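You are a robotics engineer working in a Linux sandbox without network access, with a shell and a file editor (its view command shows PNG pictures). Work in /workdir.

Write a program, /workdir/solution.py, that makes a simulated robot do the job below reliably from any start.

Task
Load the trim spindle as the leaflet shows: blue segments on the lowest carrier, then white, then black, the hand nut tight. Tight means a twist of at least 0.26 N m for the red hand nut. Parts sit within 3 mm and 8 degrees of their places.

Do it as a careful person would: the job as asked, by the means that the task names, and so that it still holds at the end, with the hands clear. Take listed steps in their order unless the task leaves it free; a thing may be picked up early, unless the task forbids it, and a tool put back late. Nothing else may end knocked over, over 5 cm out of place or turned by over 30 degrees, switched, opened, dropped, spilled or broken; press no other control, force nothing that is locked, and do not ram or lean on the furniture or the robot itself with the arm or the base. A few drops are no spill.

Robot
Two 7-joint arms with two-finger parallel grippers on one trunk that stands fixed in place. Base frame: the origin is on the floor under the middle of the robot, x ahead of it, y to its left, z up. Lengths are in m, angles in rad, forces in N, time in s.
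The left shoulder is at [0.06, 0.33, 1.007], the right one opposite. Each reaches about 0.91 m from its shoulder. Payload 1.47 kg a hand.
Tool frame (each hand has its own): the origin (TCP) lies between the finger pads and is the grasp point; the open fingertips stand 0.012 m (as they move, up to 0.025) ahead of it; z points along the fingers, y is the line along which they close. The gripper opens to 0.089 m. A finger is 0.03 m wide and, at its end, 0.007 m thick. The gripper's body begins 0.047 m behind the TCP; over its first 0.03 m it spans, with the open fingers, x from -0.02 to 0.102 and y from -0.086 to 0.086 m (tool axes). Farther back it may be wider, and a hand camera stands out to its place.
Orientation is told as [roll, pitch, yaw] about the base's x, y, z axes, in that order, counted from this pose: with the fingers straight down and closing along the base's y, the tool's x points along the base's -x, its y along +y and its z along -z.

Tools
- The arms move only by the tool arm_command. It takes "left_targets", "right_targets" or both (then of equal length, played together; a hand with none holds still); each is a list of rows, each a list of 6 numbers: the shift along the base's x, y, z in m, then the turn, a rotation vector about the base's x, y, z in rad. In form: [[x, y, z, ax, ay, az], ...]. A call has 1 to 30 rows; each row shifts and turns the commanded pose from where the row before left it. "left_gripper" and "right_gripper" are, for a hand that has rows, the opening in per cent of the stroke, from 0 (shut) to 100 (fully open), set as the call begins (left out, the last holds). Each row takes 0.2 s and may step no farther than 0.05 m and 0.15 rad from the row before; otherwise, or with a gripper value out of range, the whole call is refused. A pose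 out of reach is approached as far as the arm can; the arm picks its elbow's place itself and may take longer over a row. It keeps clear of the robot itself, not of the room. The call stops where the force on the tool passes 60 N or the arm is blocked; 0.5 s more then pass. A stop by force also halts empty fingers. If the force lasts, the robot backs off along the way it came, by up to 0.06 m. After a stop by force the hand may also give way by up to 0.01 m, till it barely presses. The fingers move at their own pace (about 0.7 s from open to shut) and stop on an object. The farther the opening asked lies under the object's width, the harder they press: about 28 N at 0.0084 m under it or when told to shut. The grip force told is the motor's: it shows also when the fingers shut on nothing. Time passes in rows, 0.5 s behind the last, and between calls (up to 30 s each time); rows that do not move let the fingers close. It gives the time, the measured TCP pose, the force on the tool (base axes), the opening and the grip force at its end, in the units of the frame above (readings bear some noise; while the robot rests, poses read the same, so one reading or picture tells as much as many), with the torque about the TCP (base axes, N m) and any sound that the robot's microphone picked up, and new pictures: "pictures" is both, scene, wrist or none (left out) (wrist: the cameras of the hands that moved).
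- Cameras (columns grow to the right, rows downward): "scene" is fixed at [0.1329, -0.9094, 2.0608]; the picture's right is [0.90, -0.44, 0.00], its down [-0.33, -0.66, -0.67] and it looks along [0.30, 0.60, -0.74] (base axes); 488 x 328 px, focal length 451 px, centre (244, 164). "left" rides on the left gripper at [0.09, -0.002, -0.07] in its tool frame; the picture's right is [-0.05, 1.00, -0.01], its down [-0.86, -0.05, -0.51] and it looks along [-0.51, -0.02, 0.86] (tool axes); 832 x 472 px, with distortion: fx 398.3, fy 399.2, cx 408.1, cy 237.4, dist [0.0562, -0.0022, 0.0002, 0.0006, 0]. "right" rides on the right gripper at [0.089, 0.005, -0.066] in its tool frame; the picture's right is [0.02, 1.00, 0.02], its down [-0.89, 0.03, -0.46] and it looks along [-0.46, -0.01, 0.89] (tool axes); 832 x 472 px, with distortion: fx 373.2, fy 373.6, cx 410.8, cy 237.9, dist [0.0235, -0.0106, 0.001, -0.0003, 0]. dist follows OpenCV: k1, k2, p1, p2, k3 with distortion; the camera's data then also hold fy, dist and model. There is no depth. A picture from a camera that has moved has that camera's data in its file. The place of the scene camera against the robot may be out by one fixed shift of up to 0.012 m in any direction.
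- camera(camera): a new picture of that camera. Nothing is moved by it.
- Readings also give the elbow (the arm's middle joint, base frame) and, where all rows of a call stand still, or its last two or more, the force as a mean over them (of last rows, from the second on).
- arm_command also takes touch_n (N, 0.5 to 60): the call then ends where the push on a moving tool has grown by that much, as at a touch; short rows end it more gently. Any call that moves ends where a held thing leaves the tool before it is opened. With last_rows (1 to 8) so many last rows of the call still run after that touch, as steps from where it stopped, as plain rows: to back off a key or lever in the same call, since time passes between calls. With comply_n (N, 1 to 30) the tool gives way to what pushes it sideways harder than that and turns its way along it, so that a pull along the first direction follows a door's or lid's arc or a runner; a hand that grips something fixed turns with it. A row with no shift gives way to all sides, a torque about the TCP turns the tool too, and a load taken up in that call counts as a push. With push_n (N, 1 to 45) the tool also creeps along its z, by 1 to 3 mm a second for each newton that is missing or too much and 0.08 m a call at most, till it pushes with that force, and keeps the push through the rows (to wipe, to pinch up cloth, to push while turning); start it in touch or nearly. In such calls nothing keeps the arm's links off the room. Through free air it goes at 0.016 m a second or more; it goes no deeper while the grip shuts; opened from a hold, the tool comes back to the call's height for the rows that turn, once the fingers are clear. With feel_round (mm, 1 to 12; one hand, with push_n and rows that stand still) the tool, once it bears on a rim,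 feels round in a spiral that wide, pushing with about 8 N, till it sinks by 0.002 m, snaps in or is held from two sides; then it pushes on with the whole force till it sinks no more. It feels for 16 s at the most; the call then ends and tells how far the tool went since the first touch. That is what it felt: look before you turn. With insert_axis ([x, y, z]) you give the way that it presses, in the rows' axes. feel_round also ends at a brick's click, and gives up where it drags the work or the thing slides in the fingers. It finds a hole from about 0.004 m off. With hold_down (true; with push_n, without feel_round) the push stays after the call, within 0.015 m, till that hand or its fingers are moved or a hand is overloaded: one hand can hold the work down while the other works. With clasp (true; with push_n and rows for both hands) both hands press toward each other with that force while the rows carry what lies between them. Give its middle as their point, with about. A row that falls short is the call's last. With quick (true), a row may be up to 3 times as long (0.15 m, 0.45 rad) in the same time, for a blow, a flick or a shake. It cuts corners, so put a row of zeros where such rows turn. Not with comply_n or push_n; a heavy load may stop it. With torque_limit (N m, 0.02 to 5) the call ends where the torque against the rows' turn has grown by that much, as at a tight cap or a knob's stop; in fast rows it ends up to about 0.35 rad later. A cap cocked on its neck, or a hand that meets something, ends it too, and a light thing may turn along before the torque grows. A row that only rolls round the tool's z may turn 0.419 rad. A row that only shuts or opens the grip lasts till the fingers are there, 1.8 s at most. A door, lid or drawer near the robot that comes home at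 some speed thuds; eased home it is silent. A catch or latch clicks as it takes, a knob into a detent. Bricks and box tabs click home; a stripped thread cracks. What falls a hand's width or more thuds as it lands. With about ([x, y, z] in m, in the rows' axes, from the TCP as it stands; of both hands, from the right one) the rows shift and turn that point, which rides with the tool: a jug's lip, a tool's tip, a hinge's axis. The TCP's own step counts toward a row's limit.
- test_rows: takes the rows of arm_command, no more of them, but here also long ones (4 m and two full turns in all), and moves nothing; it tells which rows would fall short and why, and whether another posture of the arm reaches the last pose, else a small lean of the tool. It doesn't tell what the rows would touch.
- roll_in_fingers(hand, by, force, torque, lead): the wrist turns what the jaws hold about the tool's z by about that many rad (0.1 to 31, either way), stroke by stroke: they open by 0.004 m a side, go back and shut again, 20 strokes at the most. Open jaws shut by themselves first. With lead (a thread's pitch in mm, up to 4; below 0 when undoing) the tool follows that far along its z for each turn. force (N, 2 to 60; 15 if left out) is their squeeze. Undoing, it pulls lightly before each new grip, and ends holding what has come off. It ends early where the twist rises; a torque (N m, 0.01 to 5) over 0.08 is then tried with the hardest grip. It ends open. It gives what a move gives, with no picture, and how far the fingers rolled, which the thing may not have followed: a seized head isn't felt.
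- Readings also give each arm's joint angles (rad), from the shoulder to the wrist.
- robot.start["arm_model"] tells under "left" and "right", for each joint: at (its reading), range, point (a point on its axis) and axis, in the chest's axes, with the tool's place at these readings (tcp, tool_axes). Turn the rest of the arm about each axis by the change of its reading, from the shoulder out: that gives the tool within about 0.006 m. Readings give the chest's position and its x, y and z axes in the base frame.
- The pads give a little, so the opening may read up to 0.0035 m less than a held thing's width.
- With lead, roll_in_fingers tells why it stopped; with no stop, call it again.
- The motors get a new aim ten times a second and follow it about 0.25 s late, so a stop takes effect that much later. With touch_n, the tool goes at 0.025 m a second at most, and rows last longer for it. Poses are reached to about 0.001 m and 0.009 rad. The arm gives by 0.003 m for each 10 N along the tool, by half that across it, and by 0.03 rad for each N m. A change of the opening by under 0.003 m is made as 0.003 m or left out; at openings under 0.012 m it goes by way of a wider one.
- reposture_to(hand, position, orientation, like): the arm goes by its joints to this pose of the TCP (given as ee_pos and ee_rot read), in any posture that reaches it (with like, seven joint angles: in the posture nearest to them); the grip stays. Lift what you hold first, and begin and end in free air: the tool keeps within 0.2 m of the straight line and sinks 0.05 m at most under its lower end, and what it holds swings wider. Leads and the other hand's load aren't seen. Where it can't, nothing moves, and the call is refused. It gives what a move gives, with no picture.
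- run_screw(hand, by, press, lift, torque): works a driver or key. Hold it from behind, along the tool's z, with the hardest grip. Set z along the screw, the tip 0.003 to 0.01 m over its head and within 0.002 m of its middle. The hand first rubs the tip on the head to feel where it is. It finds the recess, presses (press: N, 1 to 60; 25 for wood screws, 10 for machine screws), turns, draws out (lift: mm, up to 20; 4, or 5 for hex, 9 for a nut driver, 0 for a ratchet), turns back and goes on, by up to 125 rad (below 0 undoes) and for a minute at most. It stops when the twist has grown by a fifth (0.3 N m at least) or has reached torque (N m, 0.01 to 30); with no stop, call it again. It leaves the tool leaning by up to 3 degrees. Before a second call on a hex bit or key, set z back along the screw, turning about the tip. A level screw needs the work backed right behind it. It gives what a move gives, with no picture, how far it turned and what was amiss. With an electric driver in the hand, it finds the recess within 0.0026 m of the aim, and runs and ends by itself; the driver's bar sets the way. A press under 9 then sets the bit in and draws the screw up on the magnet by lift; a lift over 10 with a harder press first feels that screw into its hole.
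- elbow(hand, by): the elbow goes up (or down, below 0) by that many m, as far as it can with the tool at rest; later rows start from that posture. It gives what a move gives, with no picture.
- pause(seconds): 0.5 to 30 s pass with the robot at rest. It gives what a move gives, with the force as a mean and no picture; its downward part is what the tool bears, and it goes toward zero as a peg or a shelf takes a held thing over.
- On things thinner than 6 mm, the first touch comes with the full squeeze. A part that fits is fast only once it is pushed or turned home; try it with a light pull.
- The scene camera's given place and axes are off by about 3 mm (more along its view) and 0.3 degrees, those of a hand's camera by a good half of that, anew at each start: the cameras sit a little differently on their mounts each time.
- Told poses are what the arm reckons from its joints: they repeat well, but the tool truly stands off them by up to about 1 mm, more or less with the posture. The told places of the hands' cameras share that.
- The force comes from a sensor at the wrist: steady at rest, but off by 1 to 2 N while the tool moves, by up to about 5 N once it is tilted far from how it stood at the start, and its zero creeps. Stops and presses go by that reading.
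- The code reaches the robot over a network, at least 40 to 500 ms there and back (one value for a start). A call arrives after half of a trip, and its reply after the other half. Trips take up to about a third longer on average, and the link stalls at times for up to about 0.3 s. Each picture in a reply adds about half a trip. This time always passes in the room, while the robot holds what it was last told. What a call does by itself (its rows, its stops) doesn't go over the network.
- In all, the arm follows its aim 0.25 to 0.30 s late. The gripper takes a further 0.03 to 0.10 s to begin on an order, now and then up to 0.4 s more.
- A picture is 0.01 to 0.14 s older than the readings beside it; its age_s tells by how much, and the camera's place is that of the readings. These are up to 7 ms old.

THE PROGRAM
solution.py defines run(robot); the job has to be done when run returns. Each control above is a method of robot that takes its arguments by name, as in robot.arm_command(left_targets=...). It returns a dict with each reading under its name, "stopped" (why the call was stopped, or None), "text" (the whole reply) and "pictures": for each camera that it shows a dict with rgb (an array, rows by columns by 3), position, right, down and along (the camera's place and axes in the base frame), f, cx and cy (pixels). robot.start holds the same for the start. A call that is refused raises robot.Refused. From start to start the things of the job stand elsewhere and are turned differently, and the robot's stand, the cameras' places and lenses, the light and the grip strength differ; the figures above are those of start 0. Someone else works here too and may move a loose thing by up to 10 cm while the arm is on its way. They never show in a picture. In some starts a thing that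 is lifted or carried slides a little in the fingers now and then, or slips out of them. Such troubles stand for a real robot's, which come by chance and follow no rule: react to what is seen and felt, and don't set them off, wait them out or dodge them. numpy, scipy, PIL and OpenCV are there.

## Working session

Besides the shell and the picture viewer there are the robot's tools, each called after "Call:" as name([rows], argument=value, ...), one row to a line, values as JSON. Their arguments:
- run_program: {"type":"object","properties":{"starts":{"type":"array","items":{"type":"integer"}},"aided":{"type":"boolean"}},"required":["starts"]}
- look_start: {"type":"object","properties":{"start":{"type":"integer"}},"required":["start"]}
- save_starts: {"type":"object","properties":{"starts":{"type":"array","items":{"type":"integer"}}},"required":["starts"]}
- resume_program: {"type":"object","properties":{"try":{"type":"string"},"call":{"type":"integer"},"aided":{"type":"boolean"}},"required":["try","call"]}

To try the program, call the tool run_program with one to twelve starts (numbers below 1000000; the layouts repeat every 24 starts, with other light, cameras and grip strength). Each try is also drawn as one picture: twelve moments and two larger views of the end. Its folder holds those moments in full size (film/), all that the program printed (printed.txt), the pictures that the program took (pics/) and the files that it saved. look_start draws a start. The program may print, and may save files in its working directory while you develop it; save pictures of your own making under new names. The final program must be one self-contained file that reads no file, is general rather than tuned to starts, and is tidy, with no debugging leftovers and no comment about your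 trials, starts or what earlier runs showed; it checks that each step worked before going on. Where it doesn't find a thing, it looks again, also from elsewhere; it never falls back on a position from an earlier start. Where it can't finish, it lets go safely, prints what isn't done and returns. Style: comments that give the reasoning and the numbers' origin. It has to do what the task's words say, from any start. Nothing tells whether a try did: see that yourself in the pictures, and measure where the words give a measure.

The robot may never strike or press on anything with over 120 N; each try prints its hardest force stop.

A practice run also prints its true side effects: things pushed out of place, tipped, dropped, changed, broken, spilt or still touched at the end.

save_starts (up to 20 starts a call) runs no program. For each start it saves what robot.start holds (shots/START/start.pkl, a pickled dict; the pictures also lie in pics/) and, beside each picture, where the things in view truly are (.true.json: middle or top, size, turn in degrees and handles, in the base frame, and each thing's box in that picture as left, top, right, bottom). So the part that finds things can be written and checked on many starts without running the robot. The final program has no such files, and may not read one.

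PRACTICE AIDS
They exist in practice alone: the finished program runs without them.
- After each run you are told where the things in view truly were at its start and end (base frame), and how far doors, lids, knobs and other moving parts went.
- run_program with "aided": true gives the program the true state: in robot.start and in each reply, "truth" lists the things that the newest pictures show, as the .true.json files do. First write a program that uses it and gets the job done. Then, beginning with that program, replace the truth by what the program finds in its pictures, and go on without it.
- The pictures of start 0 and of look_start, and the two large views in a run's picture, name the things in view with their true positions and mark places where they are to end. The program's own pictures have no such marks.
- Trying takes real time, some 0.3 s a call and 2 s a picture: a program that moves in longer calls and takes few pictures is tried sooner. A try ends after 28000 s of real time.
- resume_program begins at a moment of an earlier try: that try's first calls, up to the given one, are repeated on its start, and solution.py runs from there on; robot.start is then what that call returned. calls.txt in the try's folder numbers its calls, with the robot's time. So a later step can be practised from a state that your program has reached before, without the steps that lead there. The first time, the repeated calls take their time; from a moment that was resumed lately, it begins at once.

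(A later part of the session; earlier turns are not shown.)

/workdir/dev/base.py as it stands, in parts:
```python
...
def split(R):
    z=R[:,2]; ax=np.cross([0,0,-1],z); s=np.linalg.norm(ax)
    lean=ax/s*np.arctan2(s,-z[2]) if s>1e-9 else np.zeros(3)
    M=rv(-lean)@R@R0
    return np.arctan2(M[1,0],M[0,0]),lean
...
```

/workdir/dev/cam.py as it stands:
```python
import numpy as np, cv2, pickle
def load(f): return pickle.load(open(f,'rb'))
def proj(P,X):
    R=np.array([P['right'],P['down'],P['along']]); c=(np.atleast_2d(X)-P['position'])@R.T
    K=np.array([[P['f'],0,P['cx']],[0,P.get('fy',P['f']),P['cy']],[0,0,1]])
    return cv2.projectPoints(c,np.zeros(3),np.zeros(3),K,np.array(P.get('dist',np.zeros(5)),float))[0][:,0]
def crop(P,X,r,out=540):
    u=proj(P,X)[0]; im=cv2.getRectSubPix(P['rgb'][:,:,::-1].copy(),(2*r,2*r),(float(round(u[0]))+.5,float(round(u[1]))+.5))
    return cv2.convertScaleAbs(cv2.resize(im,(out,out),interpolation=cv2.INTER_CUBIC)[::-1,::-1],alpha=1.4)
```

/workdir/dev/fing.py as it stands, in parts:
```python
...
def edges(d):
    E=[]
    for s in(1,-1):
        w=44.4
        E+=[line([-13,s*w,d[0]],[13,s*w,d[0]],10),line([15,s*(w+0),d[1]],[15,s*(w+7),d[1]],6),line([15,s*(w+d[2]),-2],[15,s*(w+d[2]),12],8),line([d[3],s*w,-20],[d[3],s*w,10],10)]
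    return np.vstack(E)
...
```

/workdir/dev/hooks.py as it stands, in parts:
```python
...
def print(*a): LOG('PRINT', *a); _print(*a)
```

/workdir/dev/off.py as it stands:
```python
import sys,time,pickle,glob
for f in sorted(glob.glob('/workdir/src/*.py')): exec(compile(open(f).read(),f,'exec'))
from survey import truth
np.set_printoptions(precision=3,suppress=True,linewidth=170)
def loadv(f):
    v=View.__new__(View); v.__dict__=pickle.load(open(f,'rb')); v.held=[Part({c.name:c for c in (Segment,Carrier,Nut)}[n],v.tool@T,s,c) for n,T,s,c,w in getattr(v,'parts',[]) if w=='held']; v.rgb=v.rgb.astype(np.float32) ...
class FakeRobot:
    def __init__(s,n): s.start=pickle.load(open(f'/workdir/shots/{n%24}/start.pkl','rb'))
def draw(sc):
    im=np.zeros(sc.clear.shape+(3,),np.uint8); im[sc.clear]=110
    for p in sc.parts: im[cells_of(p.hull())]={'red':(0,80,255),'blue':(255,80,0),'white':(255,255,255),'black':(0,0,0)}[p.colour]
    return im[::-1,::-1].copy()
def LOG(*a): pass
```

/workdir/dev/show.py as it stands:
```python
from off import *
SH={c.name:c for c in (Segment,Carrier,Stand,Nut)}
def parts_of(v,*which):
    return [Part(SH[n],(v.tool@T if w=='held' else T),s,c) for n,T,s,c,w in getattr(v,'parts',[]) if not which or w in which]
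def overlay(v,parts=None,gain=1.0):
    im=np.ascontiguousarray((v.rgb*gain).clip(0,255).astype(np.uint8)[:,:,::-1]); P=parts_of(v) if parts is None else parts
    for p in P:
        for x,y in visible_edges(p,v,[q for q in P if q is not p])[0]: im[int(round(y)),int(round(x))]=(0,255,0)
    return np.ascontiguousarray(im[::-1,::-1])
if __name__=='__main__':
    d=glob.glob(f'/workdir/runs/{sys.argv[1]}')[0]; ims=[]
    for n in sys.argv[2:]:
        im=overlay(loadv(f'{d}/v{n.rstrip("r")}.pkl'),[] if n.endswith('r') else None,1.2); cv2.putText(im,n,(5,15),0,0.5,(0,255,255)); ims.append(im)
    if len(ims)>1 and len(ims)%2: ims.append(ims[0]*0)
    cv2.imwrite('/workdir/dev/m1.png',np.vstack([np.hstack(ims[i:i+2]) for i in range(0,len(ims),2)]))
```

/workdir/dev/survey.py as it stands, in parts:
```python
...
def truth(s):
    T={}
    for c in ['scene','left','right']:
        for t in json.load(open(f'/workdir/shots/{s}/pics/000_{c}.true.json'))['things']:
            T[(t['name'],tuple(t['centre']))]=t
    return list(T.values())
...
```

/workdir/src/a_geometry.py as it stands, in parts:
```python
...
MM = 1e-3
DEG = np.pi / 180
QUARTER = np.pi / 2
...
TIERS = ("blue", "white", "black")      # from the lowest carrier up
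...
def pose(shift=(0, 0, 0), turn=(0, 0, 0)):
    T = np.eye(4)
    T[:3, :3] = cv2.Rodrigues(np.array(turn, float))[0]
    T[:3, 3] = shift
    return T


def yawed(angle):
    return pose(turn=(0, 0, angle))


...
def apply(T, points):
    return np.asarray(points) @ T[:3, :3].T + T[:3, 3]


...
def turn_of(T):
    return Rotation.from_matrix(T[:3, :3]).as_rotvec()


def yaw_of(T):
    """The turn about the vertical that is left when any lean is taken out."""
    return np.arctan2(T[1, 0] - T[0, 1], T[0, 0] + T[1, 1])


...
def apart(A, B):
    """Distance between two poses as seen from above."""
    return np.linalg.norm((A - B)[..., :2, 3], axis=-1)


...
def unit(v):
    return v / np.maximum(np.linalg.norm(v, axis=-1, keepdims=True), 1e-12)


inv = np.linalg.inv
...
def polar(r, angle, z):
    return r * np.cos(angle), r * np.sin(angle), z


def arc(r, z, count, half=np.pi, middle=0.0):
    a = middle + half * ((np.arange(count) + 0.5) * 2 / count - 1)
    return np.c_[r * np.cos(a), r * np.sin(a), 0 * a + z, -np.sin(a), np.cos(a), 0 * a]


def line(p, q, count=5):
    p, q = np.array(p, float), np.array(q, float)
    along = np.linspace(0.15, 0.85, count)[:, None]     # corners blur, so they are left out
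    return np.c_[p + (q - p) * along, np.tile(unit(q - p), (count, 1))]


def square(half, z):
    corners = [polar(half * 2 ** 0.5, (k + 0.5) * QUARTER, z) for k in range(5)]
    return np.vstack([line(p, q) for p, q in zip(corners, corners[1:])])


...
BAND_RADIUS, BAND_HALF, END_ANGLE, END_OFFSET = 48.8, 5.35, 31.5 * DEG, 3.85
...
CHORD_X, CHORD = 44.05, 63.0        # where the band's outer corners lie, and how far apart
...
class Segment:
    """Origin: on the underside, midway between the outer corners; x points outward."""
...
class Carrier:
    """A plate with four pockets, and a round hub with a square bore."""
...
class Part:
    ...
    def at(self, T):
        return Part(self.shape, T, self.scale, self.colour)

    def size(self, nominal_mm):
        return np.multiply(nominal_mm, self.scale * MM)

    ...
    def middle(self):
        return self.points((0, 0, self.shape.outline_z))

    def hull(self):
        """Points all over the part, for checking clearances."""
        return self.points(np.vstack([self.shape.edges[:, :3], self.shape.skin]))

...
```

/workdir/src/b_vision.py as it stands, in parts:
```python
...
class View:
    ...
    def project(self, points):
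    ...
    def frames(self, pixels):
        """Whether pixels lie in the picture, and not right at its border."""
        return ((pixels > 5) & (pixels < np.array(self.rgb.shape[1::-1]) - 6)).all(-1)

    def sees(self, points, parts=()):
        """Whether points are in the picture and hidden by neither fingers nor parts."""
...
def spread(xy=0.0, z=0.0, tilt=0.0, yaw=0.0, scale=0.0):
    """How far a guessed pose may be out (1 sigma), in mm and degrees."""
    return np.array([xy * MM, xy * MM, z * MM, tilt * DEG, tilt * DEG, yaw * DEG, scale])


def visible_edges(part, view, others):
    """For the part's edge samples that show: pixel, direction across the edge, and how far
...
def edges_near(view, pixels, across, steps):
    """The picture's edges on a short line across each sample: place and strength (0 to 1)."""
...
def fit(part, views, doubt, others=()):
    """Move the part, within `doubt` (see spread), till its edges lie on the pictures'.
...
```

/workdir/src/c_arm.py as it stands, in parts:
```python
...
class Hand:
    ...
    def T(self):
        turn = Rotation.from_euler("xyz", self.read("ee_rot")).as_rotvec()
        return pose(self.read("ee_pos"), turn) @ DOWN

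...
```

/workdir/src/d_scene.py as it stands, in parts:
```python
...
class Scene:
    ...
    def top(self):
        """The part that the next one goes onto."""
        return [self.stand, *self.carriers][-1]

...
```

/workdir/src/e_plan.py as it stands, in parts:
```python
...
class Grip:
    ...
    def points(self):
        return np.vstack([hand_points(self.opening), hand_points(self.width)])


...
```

```bash
cd /workdir && head -75 runs/011_start0/log.txt | cut -c1-190
```

```text
  45.6 v7 tri 0.736 0.9805 []
  57.8 v7 felt 0.7361 0.982
  57.8 v7 MOVE stand at [0.673, 0.232] -17 left lean 0 w 12 tw 0 -> [0.656, 0.25] -42
  84.8 v9 MOVE carrier at [0.689, 0.381] 21 left lean 0 w 29 tw 0 SEAT
  99.1 v11 held carrier [0.54 0.51] [-0.   0.4  0.3]mm [-0.1  0.2 -0.2]deg
  99.1 v11 top stand True [0.3 0.2 0. ]mm [0. 0. 0.]deg
 105.2 v11 down carrier None [ -0.6  -0.  -25.6]mm [ 0.1 -0.1  0. ]deg
 107.8 v12 seated carrier True [-0.1  0.1 -0.3]mm [ 0.1  0.  -0.2]deg
 107.8 v12 MOVE blue segment at [0.53, 0.211] -73 left lean -7 w 62 tw 0 SEAT
 123.4 v14 held blue segment [0.51 0.49] [ 0.4 -0.1 -0.5]mm [-0.1 -0.6 -0. ]deg
 123.4 v14 top carrier True [-0.  0.  0.]mm [ 0.   0.  -0.1]deg
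 125.2 v14 at9 blue segment  [-1.6  0.2 -7.7]mm [-0.  -0.5 -0.2]deg
 127.9 v14 down blue segment True [-0.1 -0.  -0.6]mm [0.3 0.1 0.3]deg
 130.2 v15 seated blue segment True [ 1.1 -0.   1.7]mm [-0.2 -1.2 -0.4]deg
 132.8 v15 MOVE blue segment at [0.672, -0.026] -8 right lean 0 w 62 tw 0 -> [0.664, -0.014] -158
 157.0 v17 held blue segment [0.5  0.46] [-0.4 -0.2 -0.3]mm [-0.2 -0.1  0.1]deg
 162.5 v17 MOVE blue segment at [0.665, -0.014] -158 left lean -7 w 62 tw 0 SEAT
 183.3 v19 held blue segment [0.44 0.46] [-1.3 -0.3 -2.3]mm [-0.5  1.2  0.2]deg
 183.3 v19 top carrier True [-0.8  1.1  0. ]mm [ 0.   0.  -0.1]deg
 185.1 v19 at9 blue segment  [-0.5  0.6 -8. ]mm [-0.1 -0.1 -0.2]deg
 187.8 v19 down blue segment True [ 0.1 -0.2 -1.3]mm [-0.1 -0.3 -0.1]deg
 189.9 v20 seated blue segment True [ 1.6 -0.1  2.3]mm [-0.5 -1.1  0.5]deg
 189.9 v20 PRINT Setback: the blue segment is not in its seat.
 196.4 v21 MOVE blue segment at [0.622, 0.213] -132 left lean -7 w 62 tw 0 SEAT
 221.1 v23 held blue segment [0.57 0.5 ] [ 1.   0.2 -1. ]mm [-0.  -0.8 -0.2]deg
 221.1 v23 top carrier True [0.7 0.3 0. ]mm [ 0.   0.  -0.1]deg
 222.9 v23 at9 blue segment  [-0.7  0.5 -8.1]mm [-0.  -0.2  0.1]deg
 225.7 v23 down blue segment True [ 0.9  0.1 -1.4]mm [-0.   0.1  0.2]deg
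 228.0 v24 seated blue segment True [1.1 0.2 2. ]mm [-0.1 -1.1 -0.2]deg
 229.8 v24 MOVE blue segment at [0.527, -0.046] 150 left lean 0 w 62 tw 0 -> [0.552, -0.03] 180
 243.9 v26 held blue segment [0.47 0.42] [0.1 0.  0. ]mm [0.1 0.1 0.1]deg
 249.2 v26 MOVE blue segment at [0.551, -0.029] 180 left lean -7 w 62 tw 0 SEAT
 267.6 v28 held blue segment [0.46 0.43] [-0.4  0.   0.2]mm [1.1 1.  2.1]deg
 267.6 v28 top carrier True [-0.5  0.   0. ]mm [0. 0. 0.]deg
 269.4 v28 at9 blue segment  [-0.2  1.  -9.2]mm [ 0.3 -0.1  0.2]deg
 271.7 v28 down blue segment True [-0.3 -0.3 -2.6]mm [-0.2  0.1 -0.2]deg
 289.1 v28 felt blue segment None [ 0.9  2.4 -0.2]mm [1.1 0.8 3.4]deg
 292.0 v29 seated blue segment True [ 1.4 -0.4  2.3]mm [ 0.  -1.3 -0.2]deg
 292.0 v29 PRINT Setback: the blue segment is not in its seat.
 298.9 v30 MOVE blue segment at [0.62, 0.213] -134 left lean -7 w 62 tw 0 SEAT
 325.8 v32 held blue segment [0.61 0.51] [ 0.9 -0.4 -0.6]mm [-0.1 -0.6 -0.3]deg
 325.8 v32 top carrier True [-0.1  0.2  0. ]mm [ 0.   0.  -0.1]deg
 327.6 v32 at9 blue segment  [-1.3  0.6 -9.1]mm [-0.1  0.1 -0. ]deg
 329.9 v32 down blue segment True [-0.3  0.2 -3.4]mm [ 0.3  0.  -0.1]deg
 340.6 v32 felt blue segment stopped in row 2 (left hand): it sank and bears again, or is held from two sides; the commanded pose is now the measured one [ 1.8 -2.  -1.6]mm [-0.3 -0.6 -0.4]d
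 343.0 v33 seated blue segment True [1.5 0.8 1.9]mm [ 0.  -0.9 -0.5]deg
 344.7 v33 MOVE blue segment at [0.601, -0.176] -121 right lean 0 w 62 tw 0 -> [0.552, -0.078] -121
 362.2 v35 held blue segment [0.53 0.49] [-0.9  0.  -0.1]mm [-0.3 -0.1 -0.2]deg
 368.0 v35 MOVE blue segment at [0.552, -0.078] -121 left lean -7 w 62 tw 0 SEAT
 387.6 v37 held blue segment [0.49 0.46] [ 0.4 -0.1 -0.2]mm [ 0.2 -0.4 -0. ]deg
 387.6 v37 top carrier True [ 0.3 -0.8  0. ]mm [0.  0.  0.2]deg
 389.4 v37 at9 blue segment  [-1.6  1.  -8.8]mm [0.2 0.2 0.1]deg
 391.8 v37 down blue segment True [-0.4 -0.7 -3.1]mm [-0.4 -0.1  0.2]deg
 401.0 v37 felt blue segment stopped in row 2 (left hand): it sank and bears again, or is held from two sides; the commanded pose is now the measured one [ 2.2  0.8 -1.3]mm [ 0.1 -1.8  0.4]d
 403.1 v38 seated blue segment True [ 1.9 -0.1  1.9]mm [-0.1 -1.   0.2]deg
 408.6 v39 seated blue segment True [-0.2  0.3  1.2]mm [ 2.7 -0.5 -1.7]deg
 408.6 v39 seated blue segment True [ 0.1 -0.5  0.7]mm [ 1.8 -1.6 -0.2]deg
 408.6 v39 seated blue segment True [0.1 0.6 1.2]mm [-0.9 -0.3 -0.5]deg
 408.6 v39 seated blue segment True [ 0.2 -0.7  0.9]mm [-2.5 -1.   0.4]deg
 408.6 v39 MOVE carrier at [0.538, 0.324] 3 left lean 0 w 29 tw 0 SEAT
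 423.1 v41 held carrier [0.55 0.51] [-0.1  0.2  0.2]mm [ 0.  -0.  -0.1]deg
 423.1 v41 top carrier True [ 0.6 -0.1  0. ]mm [0.  0.  0.3]deg
 429.1 v41 down carrier None [ 0.5  0.3 -0.3]mm [-0.3 -0.  -0.1]deg
 432.6 v42 seated carrier True [-0.1 -0.5 -0.1]mm [-0.2  0.2  0.4]deg
 432.6 v42 MOVE white segment at [0.674, 0.073] -29 left lean 0 w 62 tw 0 SEAT
 447.9 v44 held white segment [0.51 0.48] [ 0.3  0.2 -0. ]mm [-0.1  0.7 -0. ]deg
 447.9 v44 top carrier True [0.2 0.5 0. ]mm [ 0.   0.  -0.1]deg
 449.7 v44 at9 white segment  [ 0.2  0.1 -8.4]mm [ 0.1 -0.1  0.4]deg
 452.5 v44 down white segment True [ 0.3 -0.2 -1. ]mm [ 0.  -0.1 -0.1]deg
 455.4 v45 seated white segment True [ 1.7 -0.1  2.9]mm [-0.1 -0.  -0.5]deg
 455.4 v45 PRINT Setback: the white segment is not in its seat.
 460.6 v46 MOVE white segment at [0.684, 0.215] -42 left lean 0 w 62 tw 0 SEAT
 479.1 v48 held white segment [0.5  0.51] [-1.7  0.2 -2.6]mm [ 0.2  1.5 -0.3]deg
 479.1 v48 top carrier True [0.  0.4 0. ]mm [ 0.   0.  -0.2]deg
 480.8 v48 at9 white segment  [ 0.6  0.5 -8.7]mm [ 0.   0.1 -0. ]deg
```

```bash
cd /workdir && sed -n 76,140p runs/011_start0/log.txt | grep -v "top\|at9" | cut -c1-170; cat > dev/zoom.py <<'EOF'
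from show import *
def zoom(v,parts,c,k=3,w=270,h=150,gain=1.3):
    x0,y0=int(np.clip(c[0]-w/2,0,v.rgb.shape[1]-w)),int(np.clip(c[1]-h/2,0,v.rgb.shape[0]-h))
    im=cv2.resize(np.ascontiguousarray((v.rgb[y0:y0+h,x0:x0+w]*gain).clip(0,255).astype(np.uint8)[:,:,::-1]),None,fx=k,fy=k,interpolation=cv2.INTER_CUBIC)
    v2=copy.copy(v); v2.held=[]
    for p in parts:
        for x,y in visible_edges(p,v2,[q for q in parts if q is not p])[0]:
            cv2.circle(im,(int((x-x0+.5)*k),int((y-y0+.5)*k)),1,(0,255,0) if p.shape is Segment else (255,255,0),-1)
    return np.ascontiguousarray(im[::-1,::-1])
def sheet(ims,cols=2):
    while len(ims)%cols and len(ims)>1: ims.append(ims[0]*0)
    cv2.imwrite('/workdir/dev/m1.png',np.vstack([np.hstack(ims[i:i+cols]) for i in range(0,len(ims),cols)]))
if __name__=='__main__':
    d=glob.glob(f'/workdir/runs/{sys.argv[1]}')[0]; ims=[]
    for n in sys.argv[2:]:
        v=loadv(f'{d}/v{n.rstrip("r")}.pkl'); im=zoom(v,[] if n.endswith('r') else parts_of(v),v.project(apply(v.tool,(0,0,.04)))); cv2.putText(im,n,(5,15),0,0.5,(0,255,255)); ims.append(im)
    sheet(ims)
EOF
cd dev && python zoom.py 011_start0 28 29 44 45
```

```text
 483.7 v48 down white segment True [ 0.   0.3 -0.4]mm [ 0.  0. -0.]deg
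 486.6 v49 seated white segment True [1.6 0.2 2.8]mm [-0.1  0.3  0.5]deg
 486.6 v49 PRINT Setback: the white segment is not in its seat.
 491.7 v50 MOVE white segment at [0.68, 0.278] 49 left lean 0 w 62 tw 0 SEAT
 510.8 v52 held white segment [0.5  0.48] [ 0.3  0.  -0.4]mm [-0.1 -0.3 -0. ]deg
 515.3 v52 down white segment True [ 1.3  0.6 -1.7]mm [ 0.2  0.3 -0. ]deg
 517.6 v53 seated white segment True [0.9 0.2 2.6]mm [-0.1 -0.4  0.2]deg
 517.6 v53 PRINT Setback: the white segment is not in its seat.
 521.9 v54 MOVE white segment at [0.683, 0.215] -42 left lean 0 w 62 tw 0 SEAT
 543.4 v56 held white segment [0.55 0.58] [ 1.2  0.5 -1. ]mm [ 0.5 -2.2 -1.1]deg
 544.8 v57 held white segment [0.6  0.56] [-0.8 -0.5  0.8]mm [-0.   0.3  0. ]deg
 548.8 v57 down white segment True [-0.7  0.1 -4. ]mm [ 0.3 -0.1  0.3]deg
 564.6 v58 seated white segment True [1.5 0.6 2.6]mm [-0.1 -0.4  1.3]deg
 564.6 v58 PRINT Setback: the white segment is not in its seat.
 571.1 v59 MOVE white segment at [0.617, 0.274] 140 left lean 0 w 62 tw 0 SEAT
 592.2 v61 held white segment [0.52 0.51] [ 0.9 -0.2 -0.5]mm [-0.1 -0.8 -0.4]deg
 596.6 v61 down white segment True [ 0.9  0.5 -2.3]mm [0.3 0.  0.3]deg
 614.0 v61 felt white segment None [ 0.9  0.9 -1.3]mm [ 0.2 -0.6  1.4]deg
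 616.6 v62 seated white segment True [0.4 0.1 2. ]mm [-0.  -0.3 -0.3]deg
 616.6 v62 PRINT Setback: the white segment is not in its seat.
 621.0 v63 MOVE white segment at [0.68, 0.278] 47 left lean 0 w 62 tw 0 SEAT
 639.3 v65 held white segment [0.51 0.5 ] [ 0.4  0.2 -0.6]mm [-0.1  0.4 -0. ]deg
 643.6 v65 down white segment True [ 0.8 -0.2 -1.4]mm [ 0.1 -0.3 -0.2]deg
 645.9 v66 seated white segment True [ 1.2 -0.1  2.7]mm [-0.2 -0.6 -0.2]deg
 645.9 v66 PRINT Setback: the white segment is not in its seat.
 650.2 v67 MOVE white segment at [0.683, 0.214] -42 left lean -7 w 62 tw 0 SEAT
 668.9 v68 PRINT Setback: the white segment slipped out of the fingers.
 746.3 v84 MOVE white segment at [0.776, 0.067] -169 left lean -20 w 62 tw 0 -> [0.728, 0.082] -169
 766.7 v86 held white segment [0.52 0.55] [-2.4 -0.1 -1. ]mm [ 0.1  1.1 -0.2]deg
 772.3 v86 MOVE white segment at [0.729, 0.082] -169 left lean -7 w 62 tw 0 SEAT
 785.7 v88 held white segment [0.53 0.52] [ 0.1  0.3 -0.3]mm [-0.1  0.3  0.7]deg
 787.6 v88 down white segment True [ -1.2  -1.3 -14.9]mm [-0.3 -0.3 -0.5]deg
 787.6 v88 PRINT Setback: the white segment met something over its pocket.
 792.1 v89 held white segment [0.52 0.45] [ 0.8 -0.3 -0.4]mm [-0.2 -0.2 -0. ]deg
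 872.1 v105 MOVE white segment at [0.586, 0.147] -141 left lean 0 w 62 tw 0 SEAT
 891.4 v107 held white segment [0.53 0.51] [-0.2  0.3 -0.1]mm [-0.1  0.6 -0.1]deg
 893.4 v107 down white segment True [  1.3  -0.2 -14. ]mm [ 0.1 -0.3  0.1]deg
 893.4 v107 PRINT Setback: the white segment met something over its pocket.
 898.1 v108 held white segment [0.4 0.4] [-0.1 -0.4 -0.4]mm [-0.   0.1  0.1]deg
 980.2 v124 MOVE white segment at [0.586, 0.147] -132 left lean 0 w 62 tw 0 SEAT
1000.3 v126 held white segment [0.54 0.51] [-0.2 -0.2 -0.2]mm [ 0.   0.6 -0.2]deg
1002.1 v126 down white segment True [ -0.   -0.1 -14.2]mm [ 0.1 -0.2 -0.1]deg
1002.1 v126 PRINT Setback: the white segment met something over its pocket.
1007.5 v127 held white segment [0.44 0.42] [-0.4  0.2 -0.1]mm [-0.   0.3  0. ]deg
1088.9 v143 MOVE white segment at [0.585, 0.147] -132 left lean 0 w 62 tw 0 SEAT
1108.8 v145 held white segment [0.38 0.5 ] [-1.4  0.3  0. ]mm [-3.1  3.1 -5.9]deg
1111.1 v146 held white segment [0.58 0.56] [-0.  -0.3  0.2]mm [ 0.2  0.2 -0.3]deg
1112.9 v146 down white segment True [  1.2  -0.8 -15. ]mm [ 0.4 -0.   0.4]deg
1112.9 v146 PRINT Setback: the white segment met something over its pocket.
1117.5 v147 held white segment [0.51 0.49] [ 0.5 -0.1 -0.5]mm [ 0.3  0.1 -0.4]deg
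```

View /workdir/dev/m1.png

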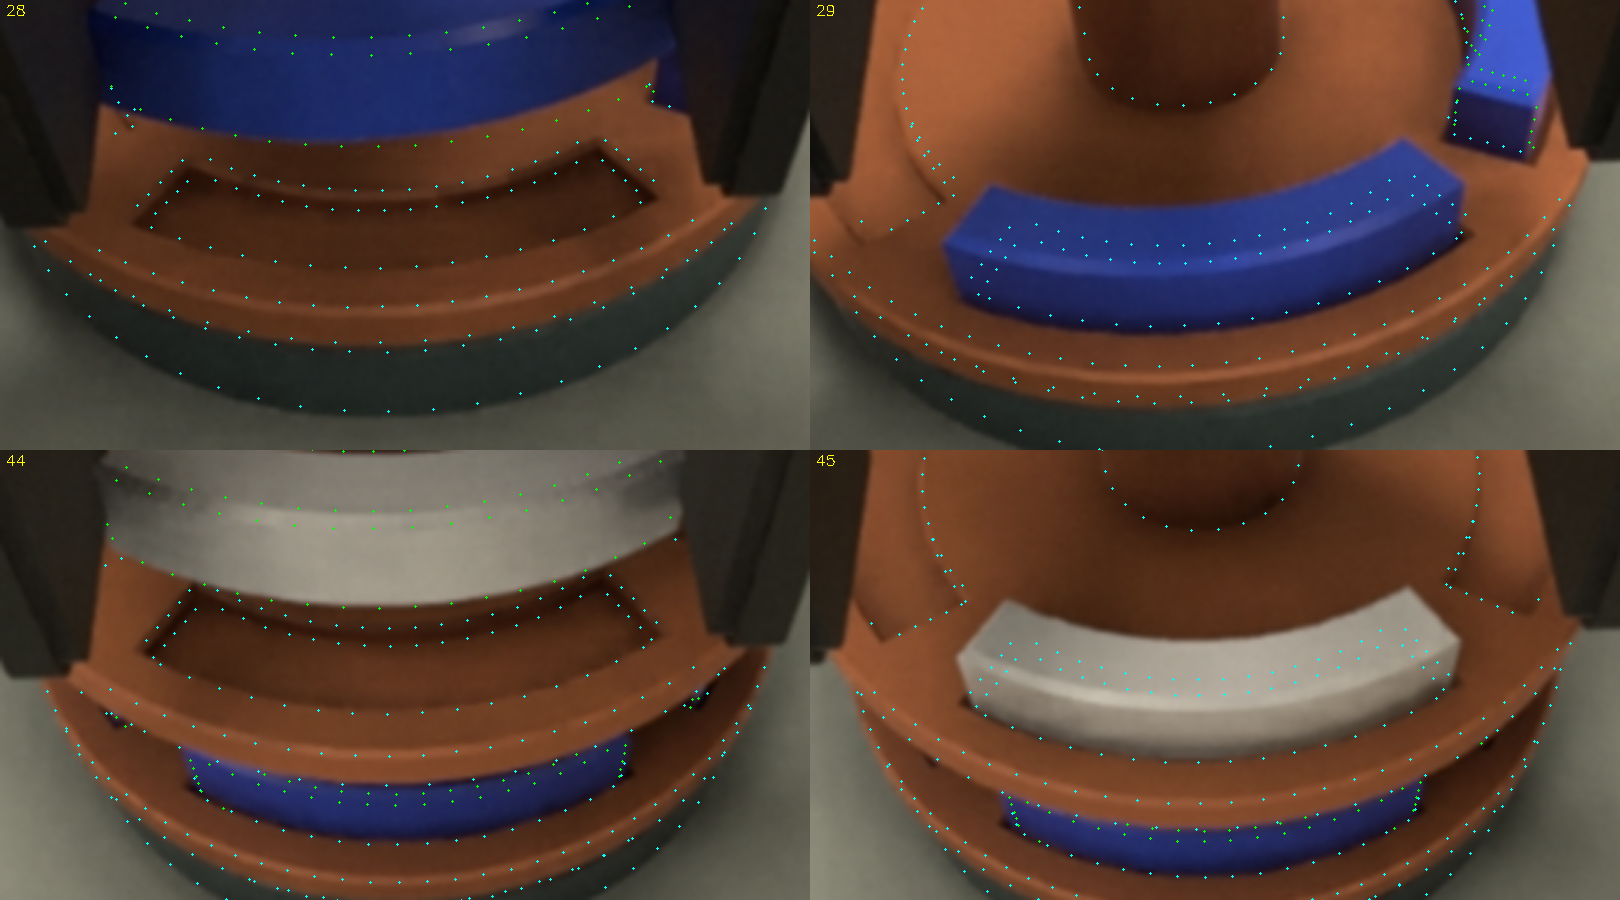

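```bash
cd /workdir/dev && cat > q7.py <<'EOF'
from zoom import *
ims=[]
for n in (15,20,45,49):
    v=loadv(f'/workdir/runs/011_start0/v{n}.pkl'); st=parts_of(v,'stack'); top=[p for p in st if p.shape is Carrier][-1]
    seats=[Part(Segment,top.T@yawed(k*QUARTER)@pose(top.size((CHORD_X,0,3))),top.scale) for k in range(4)]
    p=min(seats,key=lambda p:apart(p.T,v.camera)); T0=p.T
    su=fit(p,[v],spread(xy=1.5,yaw=2),[top]); q=p.at(p.T); su2=fit(q,[v],spread(xy=1.5,yaw=2,scale=.03),[top])
    print(n,su,(inv(T0)@p.T)[:3,3]*1e3,su2,q.scale/p.scale)
    for s in (1,-1): ims.append(zoom(v,[p,top],v.project(p.points((2,-s*20,8))),k=8,w=104,h=70,gain=1.5))
sheet(ims[2:6])
EOF
python q7.py
```

```text
15 0.6081081181551619 [-0.593  0.11   0.   ] 0.6860684143592323 1.0155366593161839
20 0.5019236808260568 [-1.777  0.367  0.   ] 0.602372457413049 1.0157601985037037
45 0.4902973246345796 [-0.753  0.501  0.   ] 0.7814753988048319 1.0256421737205732
49 0.5896169021806097 [-0.411  0.022  0.   ] 0.8113906038523495 1.0237245439720488
```

View /workdir/dev/m1.png

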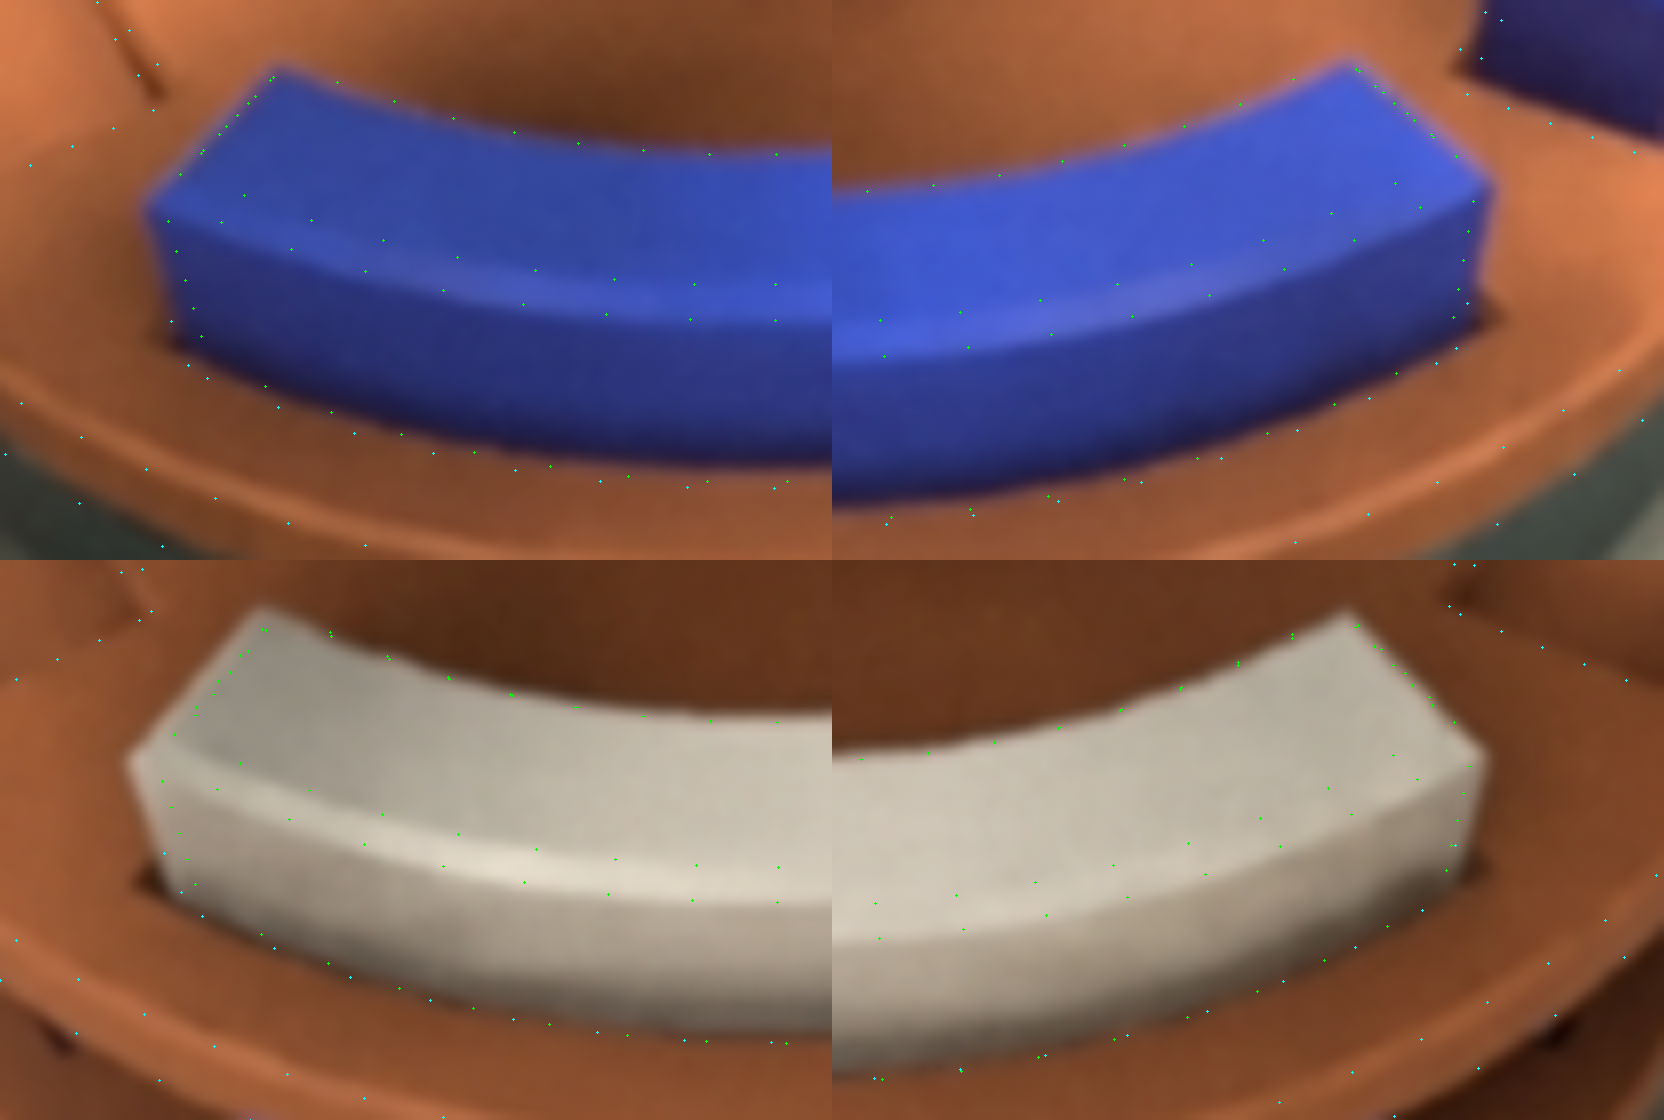

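```bash
cd /workdir/dev && cat > q8.py <<'EOF'
from zoom import *
import collections
R=collections.defaultdict(list)
d=glob.glob('/workdir/runs/'+sys.argv[1])[0]
for n in range(8,int(sys.argv[2])):
    v=loadv(f'{d}/v{n}.pkl'); P=parts_of(v,'loose','stack','stand'); W=[w[4] for w in v.parts]; hand='L' if abs(v.focal[0]-loadv(f'{d}/v0.pkl').focal[0])<.01 else 'R'
    for p,w in zip(P,W):
        o=[q for q in P if q is not p and apart(q.T,p.T)<.12]
        if v.sees(p.points(p.shape.skin),o).mean()<.6 or v.frames(v.project(p.hull())).mean()<.9: continue
        q=p.at(p.T); su=fit(q,[v],spread(xy=1.5,yaw=2*(p.shape is not Nut),scale=.02),o); dist=np.linalg.norm(p.middle()-v.camera[:3,3])
        if su>.45: R[str(p),w,hand,'near' if dist<.2 else 'far'].append((q.scale/p.scale-1,su,v.camera[2,3]-p.middle()[2]))
for k in sorted(R):
    a=np.array(R[k]); print(k,len(a),'scale%% %.2f +- %.2f  su %.2f h %.2f'%(np.median(a[:,0])*100,a[:,0].std()*100,a[:,1].mean(),a[:,2].mean()))
EOF
OMP_NUM_THREADS=1 python q8.py 011_start0 68
```

```text
('black segment', 'loose', 'L', 'far') 47 scale% 0.28 +- 0.54  su 0.67 h 0.27
('black segment', 'loose', 'L', 'near') 2 scale% 0.22 +- 0.23  su 0.59 h 0.11
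('black segment', 'loose', 'R', 'far') 3 scale% 0.61 +- 0.25  su 0.75 h 0.22
('black segment', 'loose', 'R', 'near') 3 scale% 0.17 +- 0.84  su 0.62 h 0.11
('blue segment', 'loose', 'L', 'far') 12 scale% 1.26 +- 0.52  su 0.70 h 0.24
('blue segment', 'loose', 'R', 'far') 3 scale% 0.82 +- 0.25  su 0.75 h 0.22
('blue segment', 'stack', 'L', 'far') 21 scale% 1.49 +- 0.75  su 0.65 h 0.19
('blue segment', 'stack', 'L', 'near') 3 scale% 0.60 +- 0.10  su 0.71 h 0.10
('carrier', 'loose', 'L', 'far') 29 scale% -0.02 +- 0.19  su 0.73 h 0.28
('carrier', 'stack', 'L', 'far') 17 scale% 0.16 +- 0.17  su 0.70 h 0.27
('carrier', 'stack', 'L', 'near') 10 scale% 0.22 +- 0.26  su 0.52 h 0.12
('nut', 'loose', 'L', 'far') 3 scale% 1.66 +- 0.19  su 0.83 h 0.20
('nut', 'loose', 'R', 'far') 1 scale% 1.86 +- 0.00  su 0.85 h 0.21
('nut', 'loose', 'R', 'near') 1 scale% 0.61 +- 0.00  su 0.76 h 0.10
('stand', 'stand', 'L', 'far') 2 scale% 0.24 +- 0.04  su 0.64 h 0.22
('white segment', 'loose', 'L', 'far') 69 scale% 1.28 +- 0.64  su 0.65 h 0.27
('white segment', 'loose', 'L', 'near') 5 scale% 0.96 +- 0.15  su 0.76 h 0.17
('white segment', 'loose', 'R', 'far') 4 scale% 0.65 +- 0.25  su 0.66 h 0.22
('white segment', 'loose', 'R', 'near') 2 scale% 0.46 +- 0.54  su 0.70 h 0.11
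```

```bash
cd /workdir/dev && cat > q9.py <<'EOF'
from zoom import *
import collections
d=glob.glob('/workdir/runs/'+sys.argv[1])[0]
G=collections.defaultdict(list)
for n in range(13,int(sys.argv[2])):
    v=loadv(f'{d}/v{n}.pkl'); st=parts_of(v,'stack'); cs=[p for p in st if p.shape is Carrier]
    if not cs: continue
    top=cs[-1]; o=[q for q in parts_of(v,'stack','stand') if not np.allclose(q.T,top.T)]
    if v.frames(v.project(top.hull())).mean()<.9 or np.linalg.norm(top.middle()-v.camera[:3,3])>.33: continue
    su=fit(top,[v],spread(xy=2,yaw=1),o)
    if su<.45: continue
    A=inv(top.T); v.camera=A@v.camera; v.tool=A@v.tool; v.held=[h.at(A@h.T) for h in v.held]
    for p in st[st.index(top)+1:]:
        k=int(round(yaw_of(A@p.T)/QUARTER))%4; G[p.colour,k].append(v)
    sc=top.scale
for (col,k),V in G.items():
    C=Part(Carrier,np.eye(4),sc); St=Part(Stand,pose((0,0,-.016)),sc)
    p=Part(Segment,yawed(k*QUARTER)@pose(C.size((CHORD_X,0,3))),sc); T0=p.T
    su=fit(p,V,spread(xy=1,z=1,tilt=1,yaw=1,scale=.01),[C,St]); E=inv(T0)@p.T
    print(col,k,len(V),round(su,2),E[:3,3]*1e3,turn_of(E)/DEG,round(p.scale/sc,4))
EOF
OMP_NUM_THREADS=1 python q9.py 011_start0 68; grep -n "def \|^    [A-Za-z_]* *=" meas.py | head -30
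```

```text
blue 3 14 0.63 [-0.117 -0.074  0.406] [ 0.036 -0.594 -0.842] 1.0063
blue 0 9 0.64 [-0.409 -0.186  0.253] [ 0.219  0.32  -0.139] 1.0129
blue 1 4 0.63 [0.246 0.604 0.349] [ 0.278 -0.238 -0.09 ] 1.01
blue 2 2 0.52 [-0.022 -0.61   0.513] [-0.74  -0.219  0.072] 1.0064
6:def arc(r,z,a0=0,a1=2*np.pi,n=60):
7:    a=a0+(a1-a0)*(np.arange(n)+.5)/n
9:def line(p,q,n=6):
12:def pol(r,a,z): return [r*np.cos(a),r*np.sin(a),z]
13:def square(h,z,n=6): return np.vstack([line(pol(h*2**.5,np.pi/4+k*np.pi/2,z),pol(h*2**.5,np.pi/4+(k+1)*np.pi/2,z),n) for k in range(4)])
14:def limbs(r,z0,z1,eye,n=6):
15:    a=np.arctan2(eye[1],eye[0]); b=np.arccos(min(1,r/np.hypot(*eye[:2])))
17:def carrier(d,eye):
18:    E=[arc(d['R'],0,n=100),arc(d['R'],d['T'],n=100),arc(d['rh'],d['T'],n=30),arc(d['rh'],d['H'],n=40),square(d['b'],d['H']),limbs(d['rh'],d['T'],d['H'],eye)]
23:    def inside(X):
27:def stand(d,eye):
28:    E=[arc(d['R'],0,n=80),arc(d['R'],d['T1'],n=80),arc(d['R2'],d['T'],n=80),square(d['b'],d['T']),square(d['b'],d['P1']),square(d['b2'],d['P']),limbs(d['rs'],d['P'],d['H']-1,eye),arc(d['rt'],d['H'],n=16)]
30:    def inside(X):
34:def segment(d,eye):
35:    h=np.radians(d['ang']); c=d['c']; H=d['H']; E=[]
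39:    def inside(X):
43:def nut(d,eye):
44:    E=[arc(d['R'],d['H'],n=42),arc(d['R'],d['K'],n=42),arc(d['rh'],d['H'],n=16),arc(d['rc'],0,n=30),limbs(d['R'],d['K'],d['H'],eye),limbs(d['rc'],0,d['K'],eye)]
45:    def inside(X):
49:def pose(P,v):
50:    h=P['hand']; Rt=R_of(P['state'][h+'_ee_rot']); R=np.array([P['right'],P['down'],P['along']])
51:    n=P['name']
53:def project(P,cam,X):
54:    c=(X-cam[0])@cam[1].T; x,y=c[:,0]/c[:,2],c[:,1]/c[:,2]; k1,k2,p1,p2,k3=P['dist']; r=x*x+y*y; g=1+k1*r+k2*r*r
56:def model(P,v,objs,full=False):
57:    cam=pose(P,v); X=[];T=[];ins=[]
65:    t=project(P,cam,X+T*1e-4)-uv; t/=np.linalg.norm(t,axis=1)[:,None]
66:    ray=cam[0]-X; ray/=np.linalg.norm(ray,axis=1)[:,None]; S=X[:,None]+ray[:,None]*np.geomspace(.0003,.14,70)[:,None]
67:    vis=(uv[:,0]>8)&(uv[:,0]<824)&(uv[:,1]>8)&(uv[:,1]<464)
69:    h=P['hand']; L=(S-P['state'][h+'_ee_pos'])@R_of(P['state'][h+'_ee_rot']); w=P['state'][h+'_width']/2
```

```bash
cd /workdir/dev && cat > q10.py <<'EOF'
from zoom import *
import off
def edges_for(q):
    R,Hf,A,O,zc,H,c,ce=q
    def bnd(g,z,ge):
        co=[(r,A*DEG+np.arcsin((O+ge)/r)) for r in (R-Hf-g,R+Hf+g)]
        return np.vstack([arc(r,z,16,.95*a) for r,a in co]+[line(*[polar(r,s*a,z) for r,a in co]) for s in (1,-1)]),co
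    E=np.vstack([bnd(0,0,0)[0],bnd(0,zc,0)[0],bnd(-c,H,-ce)[0]]+[line(polar(r,s*a,0),polar(r,s*a,zc)) for r,a in bnd(0,0,0)[1] for s in (1,-1)]); E[:,0]-=CHORD_X+(R-BAND_RADIUS); return E
items=[]
for arg in sys.argv[1:]:
  name,N=arg.split(':'); d=glob.glob('/workdir/runs/'+name)[0]
  for n in range(8,int(N)):
    v=loadv(f'{d}/v{n}.pkl')
    for p in parts_of(v,'loose'):
        if p.shape is Segment and p.T[2,3]<.752 and v.sees(p.hull()).mean()>.98 and np.linalg.norm(p.middle()-v.camera[:3,3])<.3 and fit(p,[v],spread(xy=1.5,yaw=2))>.5: items.append((p,v))
for col in TIERS+('all',):
    I=[(p.at(p.T),v) for p,v in items if col in (p.colour,'all')]
    q=np.array([BAND_RADIUS,BAND_HALF,END_ANGLE/DEG,END_OFFSET,Segment.outline_z,13,1.05,1.05]); q0=q.copy(); sig=np.array([1,.5,2,1,.5,.05,.5,.5])
    for width in (1.5,1.2,1,.8,.8,.8):
        N=np.diag(1/sig**2); b=-(q-q0)/sig**2; sup=[]
        for p,v in I:
            E=edges_for(q); seen=v.sees(p.points(Segment.edges[:,:3]),[p]); E=E[seen]; px=v.project(p.points(E[:,:3]))
            ac=unit(v.project(p.points(E[:,:3]+.01*E[:,3:]))-px)[:,::-1]*(-1,1)
            J=[((v.project(p.points(edges_for(q+.01*e)[seen,:3]))-px)*ac).sum(1)/.01 for e in np.eye(8)]
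            P=[((v.project(p.at(p.T@D).points(E[:,:3]))-px)*ac).sum(1)/.01 for D in (pose((1e-5,0,0)),pose((0,1e-5,0)),yawed(.01*DEG))]
            pl,st=edges_near(v,px,ac,np.arange(-5,5.1,.5)); pull=st*np.exp(-.5*(pl/width)**2); t=pull.sum(1); w=t/(t+.3); aim=(pull*pl).sum(1)/(t+1e-9); sup.append(pull.max(1).mean())
            J,P=np.array(J).T,np.array(P).T; K=np.linalg.solve(P.T*w@P,P.T*w); Jr=J-P@(K@J); N+=Jr.T*w@Jr; b+=Jr.T*w@aim; p.K=(K@aim,K@J)
        dq=np.linalg.solve(N,b); q+=dq
        for p,v in I: m=p.K[0]-p.K[1]@dq; p.T=p.T@pose((m[0]*MM,m[1]*MM,0),(0,0,m[2]*DEG))
    r=q[0]+q[1]; a=q[2]*DEG+np.arcsin(q[3]/r)
    print(col,len(I),q.round(2),'su %.2f'%np.mean(sup),'chordx %.2f chord %.2f sag %.2f'%(r*np.cos(a),2*r*np.sin(a),r-r*np.cos(a)))
EOF
OMP_NUM_THREADS=1 python q10.py 011_start0:110
```

```text
blue 10 [51.67  5.45 30.59  3.37 11.14 12.95  0.79  0.58] su 0.81 chordx 47.37 chord 63.84 sag 9.75
white 28 [52.06  5.53 31.    2.65 11.35 12.97  0.97  0.96] su 0.74 chordx 47.95 chord 63.80 sag 9.64
black 22 [51.91  5.43 31.2   2.6  11.31 12.84  1.04  1.09] su 0.74 chordx 47.65 chord 63.78 sag 9.69
all 60 [52.24  5.5  30.94  2.7  11.06 12.71  0.98  1.  ] su 0.75 chordx 48.08 chord 63.92 sag 9.65
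```

```bash
cd /workdir/dev && sed -i 's/sig=np.array(\[1,.5,2,1,.5,.05,.5,.5\])/sig=np.array([.005,.5,2,1,.5,.005,.5,.5])/' q10.py && OMP_NUM_THREADS=1 python q10.py 011_start0:110; python - <<'EOF'
from survey import *
for s in (0,1,2,3,4,5,6,7):
    T=truth(s); g=lambda n:[t['size'] for t in T if n in t['name']][0]
    sc=g('stand')[2]/.126; print(s,round(sc,3),np.round(np.array(g('segment'))/sc*1e3,1),np.round(np.array(g('carrier'))/sc*1e3,1))
EOF
```

```text
blue 10 [48.8   5.44 31.38  4.27 11.2  13.    0.75  0.63] su 0.77 chordx 43.94 chord 63.60 sag 10.30
white 28 [48.8   5.52 31.58  3.89 11.4  13.    0.93  0.91] su 0.69 chordx 44.12 chord 63.37 sag 10.20
black 22 [48.8   5.39 32.41  3.26 11.45 13.    1.    1.1 ] su 0.69 chordx 43.92 chord 63.49 sag 10.27
all 60 [48.8   5.46 31.88  3.7  11.36 13.    0.94  1.  ] su 0.70 chordx 44.02 chord 63.48 sag 10.25
0 0.984 [63.  19.3 13.2] [124.  124.   32.5]
1 1.024 [62.5 19.5 12.7] [124.  124.   32.2]
2 1.04 [62.5 19.2 12.5] [123.1 123.1  31.7]
3 1.0 [63. 19. 13.] [124. 124.  32.]
4 1.071 [63.5 19.6 13.1] [124.1 124.1  31.7]
5 1.024 [62.5 19.5 12.7] [124.  124.   32.2]
6 1.024 [62.5 19.5 12.7] [124.  124.   32.2]
7 0.944 [62.5 19.1 12.7] [123.9 123.9  31.8]
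```

```bash
cd /workdir/dev && cat > q11.py <<'EOF'
from zoom import *
names='R Rtop T rh rht H bore mid Rc Hf A O zf Hff Of'.split()
def edges_for(q):
    R,Rt,T,rh,rht,H,bo,mid,Rc,Hf,A,O,zf,Hff,Of=q
    def bnd(Hf,O,z,k):
        co=[(r,A*DEG+np.arcsin(O/r)) for r in (Rc-Hf,Rc+Hf)]
        E=np.vstack([arc(r,z,16,.95*a) for r,a in co]+[line(*[polar(r,s*a,z) for r,a in co]) for s in (1,-1)]); E[:,0]+=mid-Rc; M=yawed(k*QUARTER)[:3,:3]
        return np.c_[E[:,:3]@M.T,E[:,3:]@M.T]
    return np.vstack([arc(R,0,72),arc(Rt,T,96),arc(rh,T,24),arc(rht,H,32),square(bo,H)]+[bnd(*a,k) for k in range(4) for a in ((Hf,O,T),(Hff,Of,zf))])
I=[]
for arg in sys.argv[1:]:
  name,N=arg.split(':'); d=glob.glob('/workdir/runs/'+name)[0]
  for n in range(8,int(N)):
    v=loadv(f'{d}/v{n}.pkl'); P=parts_of(v,'loose','stack','stand')
    for p in P:
        o=[q for q in P if q is not p and apart(q.T,p.T)<.12]
        if p.shape is Carrier and v.sees(p.hull(),o).mean()>.6 and np.linalg.norm(p.middle()-v.camera[:3,3])<.32 and fit(p,[v],spread(xy=1.5,yaw=2),o)>.5: I.append((p,v,v.sees(p.points(Carrier.edges[:,:3]),[p,*o])))
q=np.array([61.8,61.8,6.3,14.75,14.75,31.2,6.4,48.8,48.8,6.75,31.5,5.25,3,6.6,5.1]); q0=q.copy(); sig=np.ones(len(q)); sig[8]=float(__import__('os').environ.get('SR',1))
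for width in (1.5,1.2,1,.8,.8,.8):
    N=np.diag(1/sig**2); b=-(q-q0)/sig**2; sup=[]; Es=[edges_for(q+.01*e) for e in np.eye(len(q))]
    for p,v,seen in I:
        E=edges_for(q)[seen]; px=v.project(p.points(E[:,:3]))
        ac=unit(v.project(p.points(E[:,:3]+.01*E[:,3:]))-px)[:,::-1]*(-1,1)
        J=[((v.project(p.points(e[seen,:3]))-px)*ac).sum(1)/.01 for e in Es]
        P=[((v.project(p.at(p.T@D).points(E[:,:3]))-px)*ac).sum(1)/.01 for D in (pose((1e-5,0,0)),pose((0,1e-5,0)),yawed(.01*DEG))]
        pl,st=edges_near(v,px,ac,np.arange(-5,5.1,.5)); pull=st*np.exp(-.5*(pl/width)**2); t=pull.sum(1); w=t/(t+.3); aim=(pull*pl).sum(1)/(t+1e-9); sup.append(pull.max(1).mean())
        J,P=np.array(J).T,np.array(P).T; K=np.linalg.solve(P.T*w@P,P.T*w); Jr=J-P@(K@J); N+=Jr.T*w@Jr; b+=Jr.T*w@aim; p.K=(K@aim,K@J)
    dq=np.linalg.solve(N,b); q+=dq
    for p,v,_ in I: m=p.K[0]-p.K[1]@dq; p.T=p.T@pose((m[0]*MM,m[1]*MM,0),(0,0,m[2]*DEG))
print(len(I),dict(zip(names,q.round(2).tolist())),'su %.3f'%np.mean(sup))
EOF
(OMP_NUM_THREADS=1 python q11.py 011_start0:90 &  SR=.003 OMP_NUM_THREADS=1 python q11.py 011_start0:90; wait)
```

```text
29 {'R': 61.9, 'Rtop': 62.18, 'T': 5.6, 'rh': 14.51, 'rht': 15.02, 'H': 31.12, 'bore': 6.37, 'mid': 48.84, 'Rc': 48.8, 'Hf': 6.4, 'A': 31.39, 'O': 5.0, 'zf': 2.8, 'Hff': 6.89, 'Of': 5.41} su 0.720
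29 {'R': 61.95, 'Rtop': 62.2, 'T': 5.53, 'rh': 14.5, 'rht': 15.02, 'H': 31.08, 'bore': 6.37, 'mid': 48.64, 'Rc': 52.14, 'Hf': 6.42, 'A': 31.02, 'O': 3.5, 'zf': 2.66, 'Hff': 6.91, 'Of': 3.97} su 0.730
```

```bash
cd /workdir/dev && awk '$2>645 && $2<675' ../runs/011_start0/calls.txt; python show.py 011_start0 68 88; ls ../runs/011_start0/pics | head -3
```

```text
274 645.9 s arm_command
275 646.1 s camera
276 647.5 s arm_command
277 650.2 s arm_command
278 650.5 s camera
279 657.0 s arm_command
280 657.2 s camera
281 660.3 s arm_command
282 662.0 s arm_command
283 663.7 s arm_command
284 668.9 s arm_command
285 670.2 s arm_command
000_left.json
000_left.png
000_right.json
```

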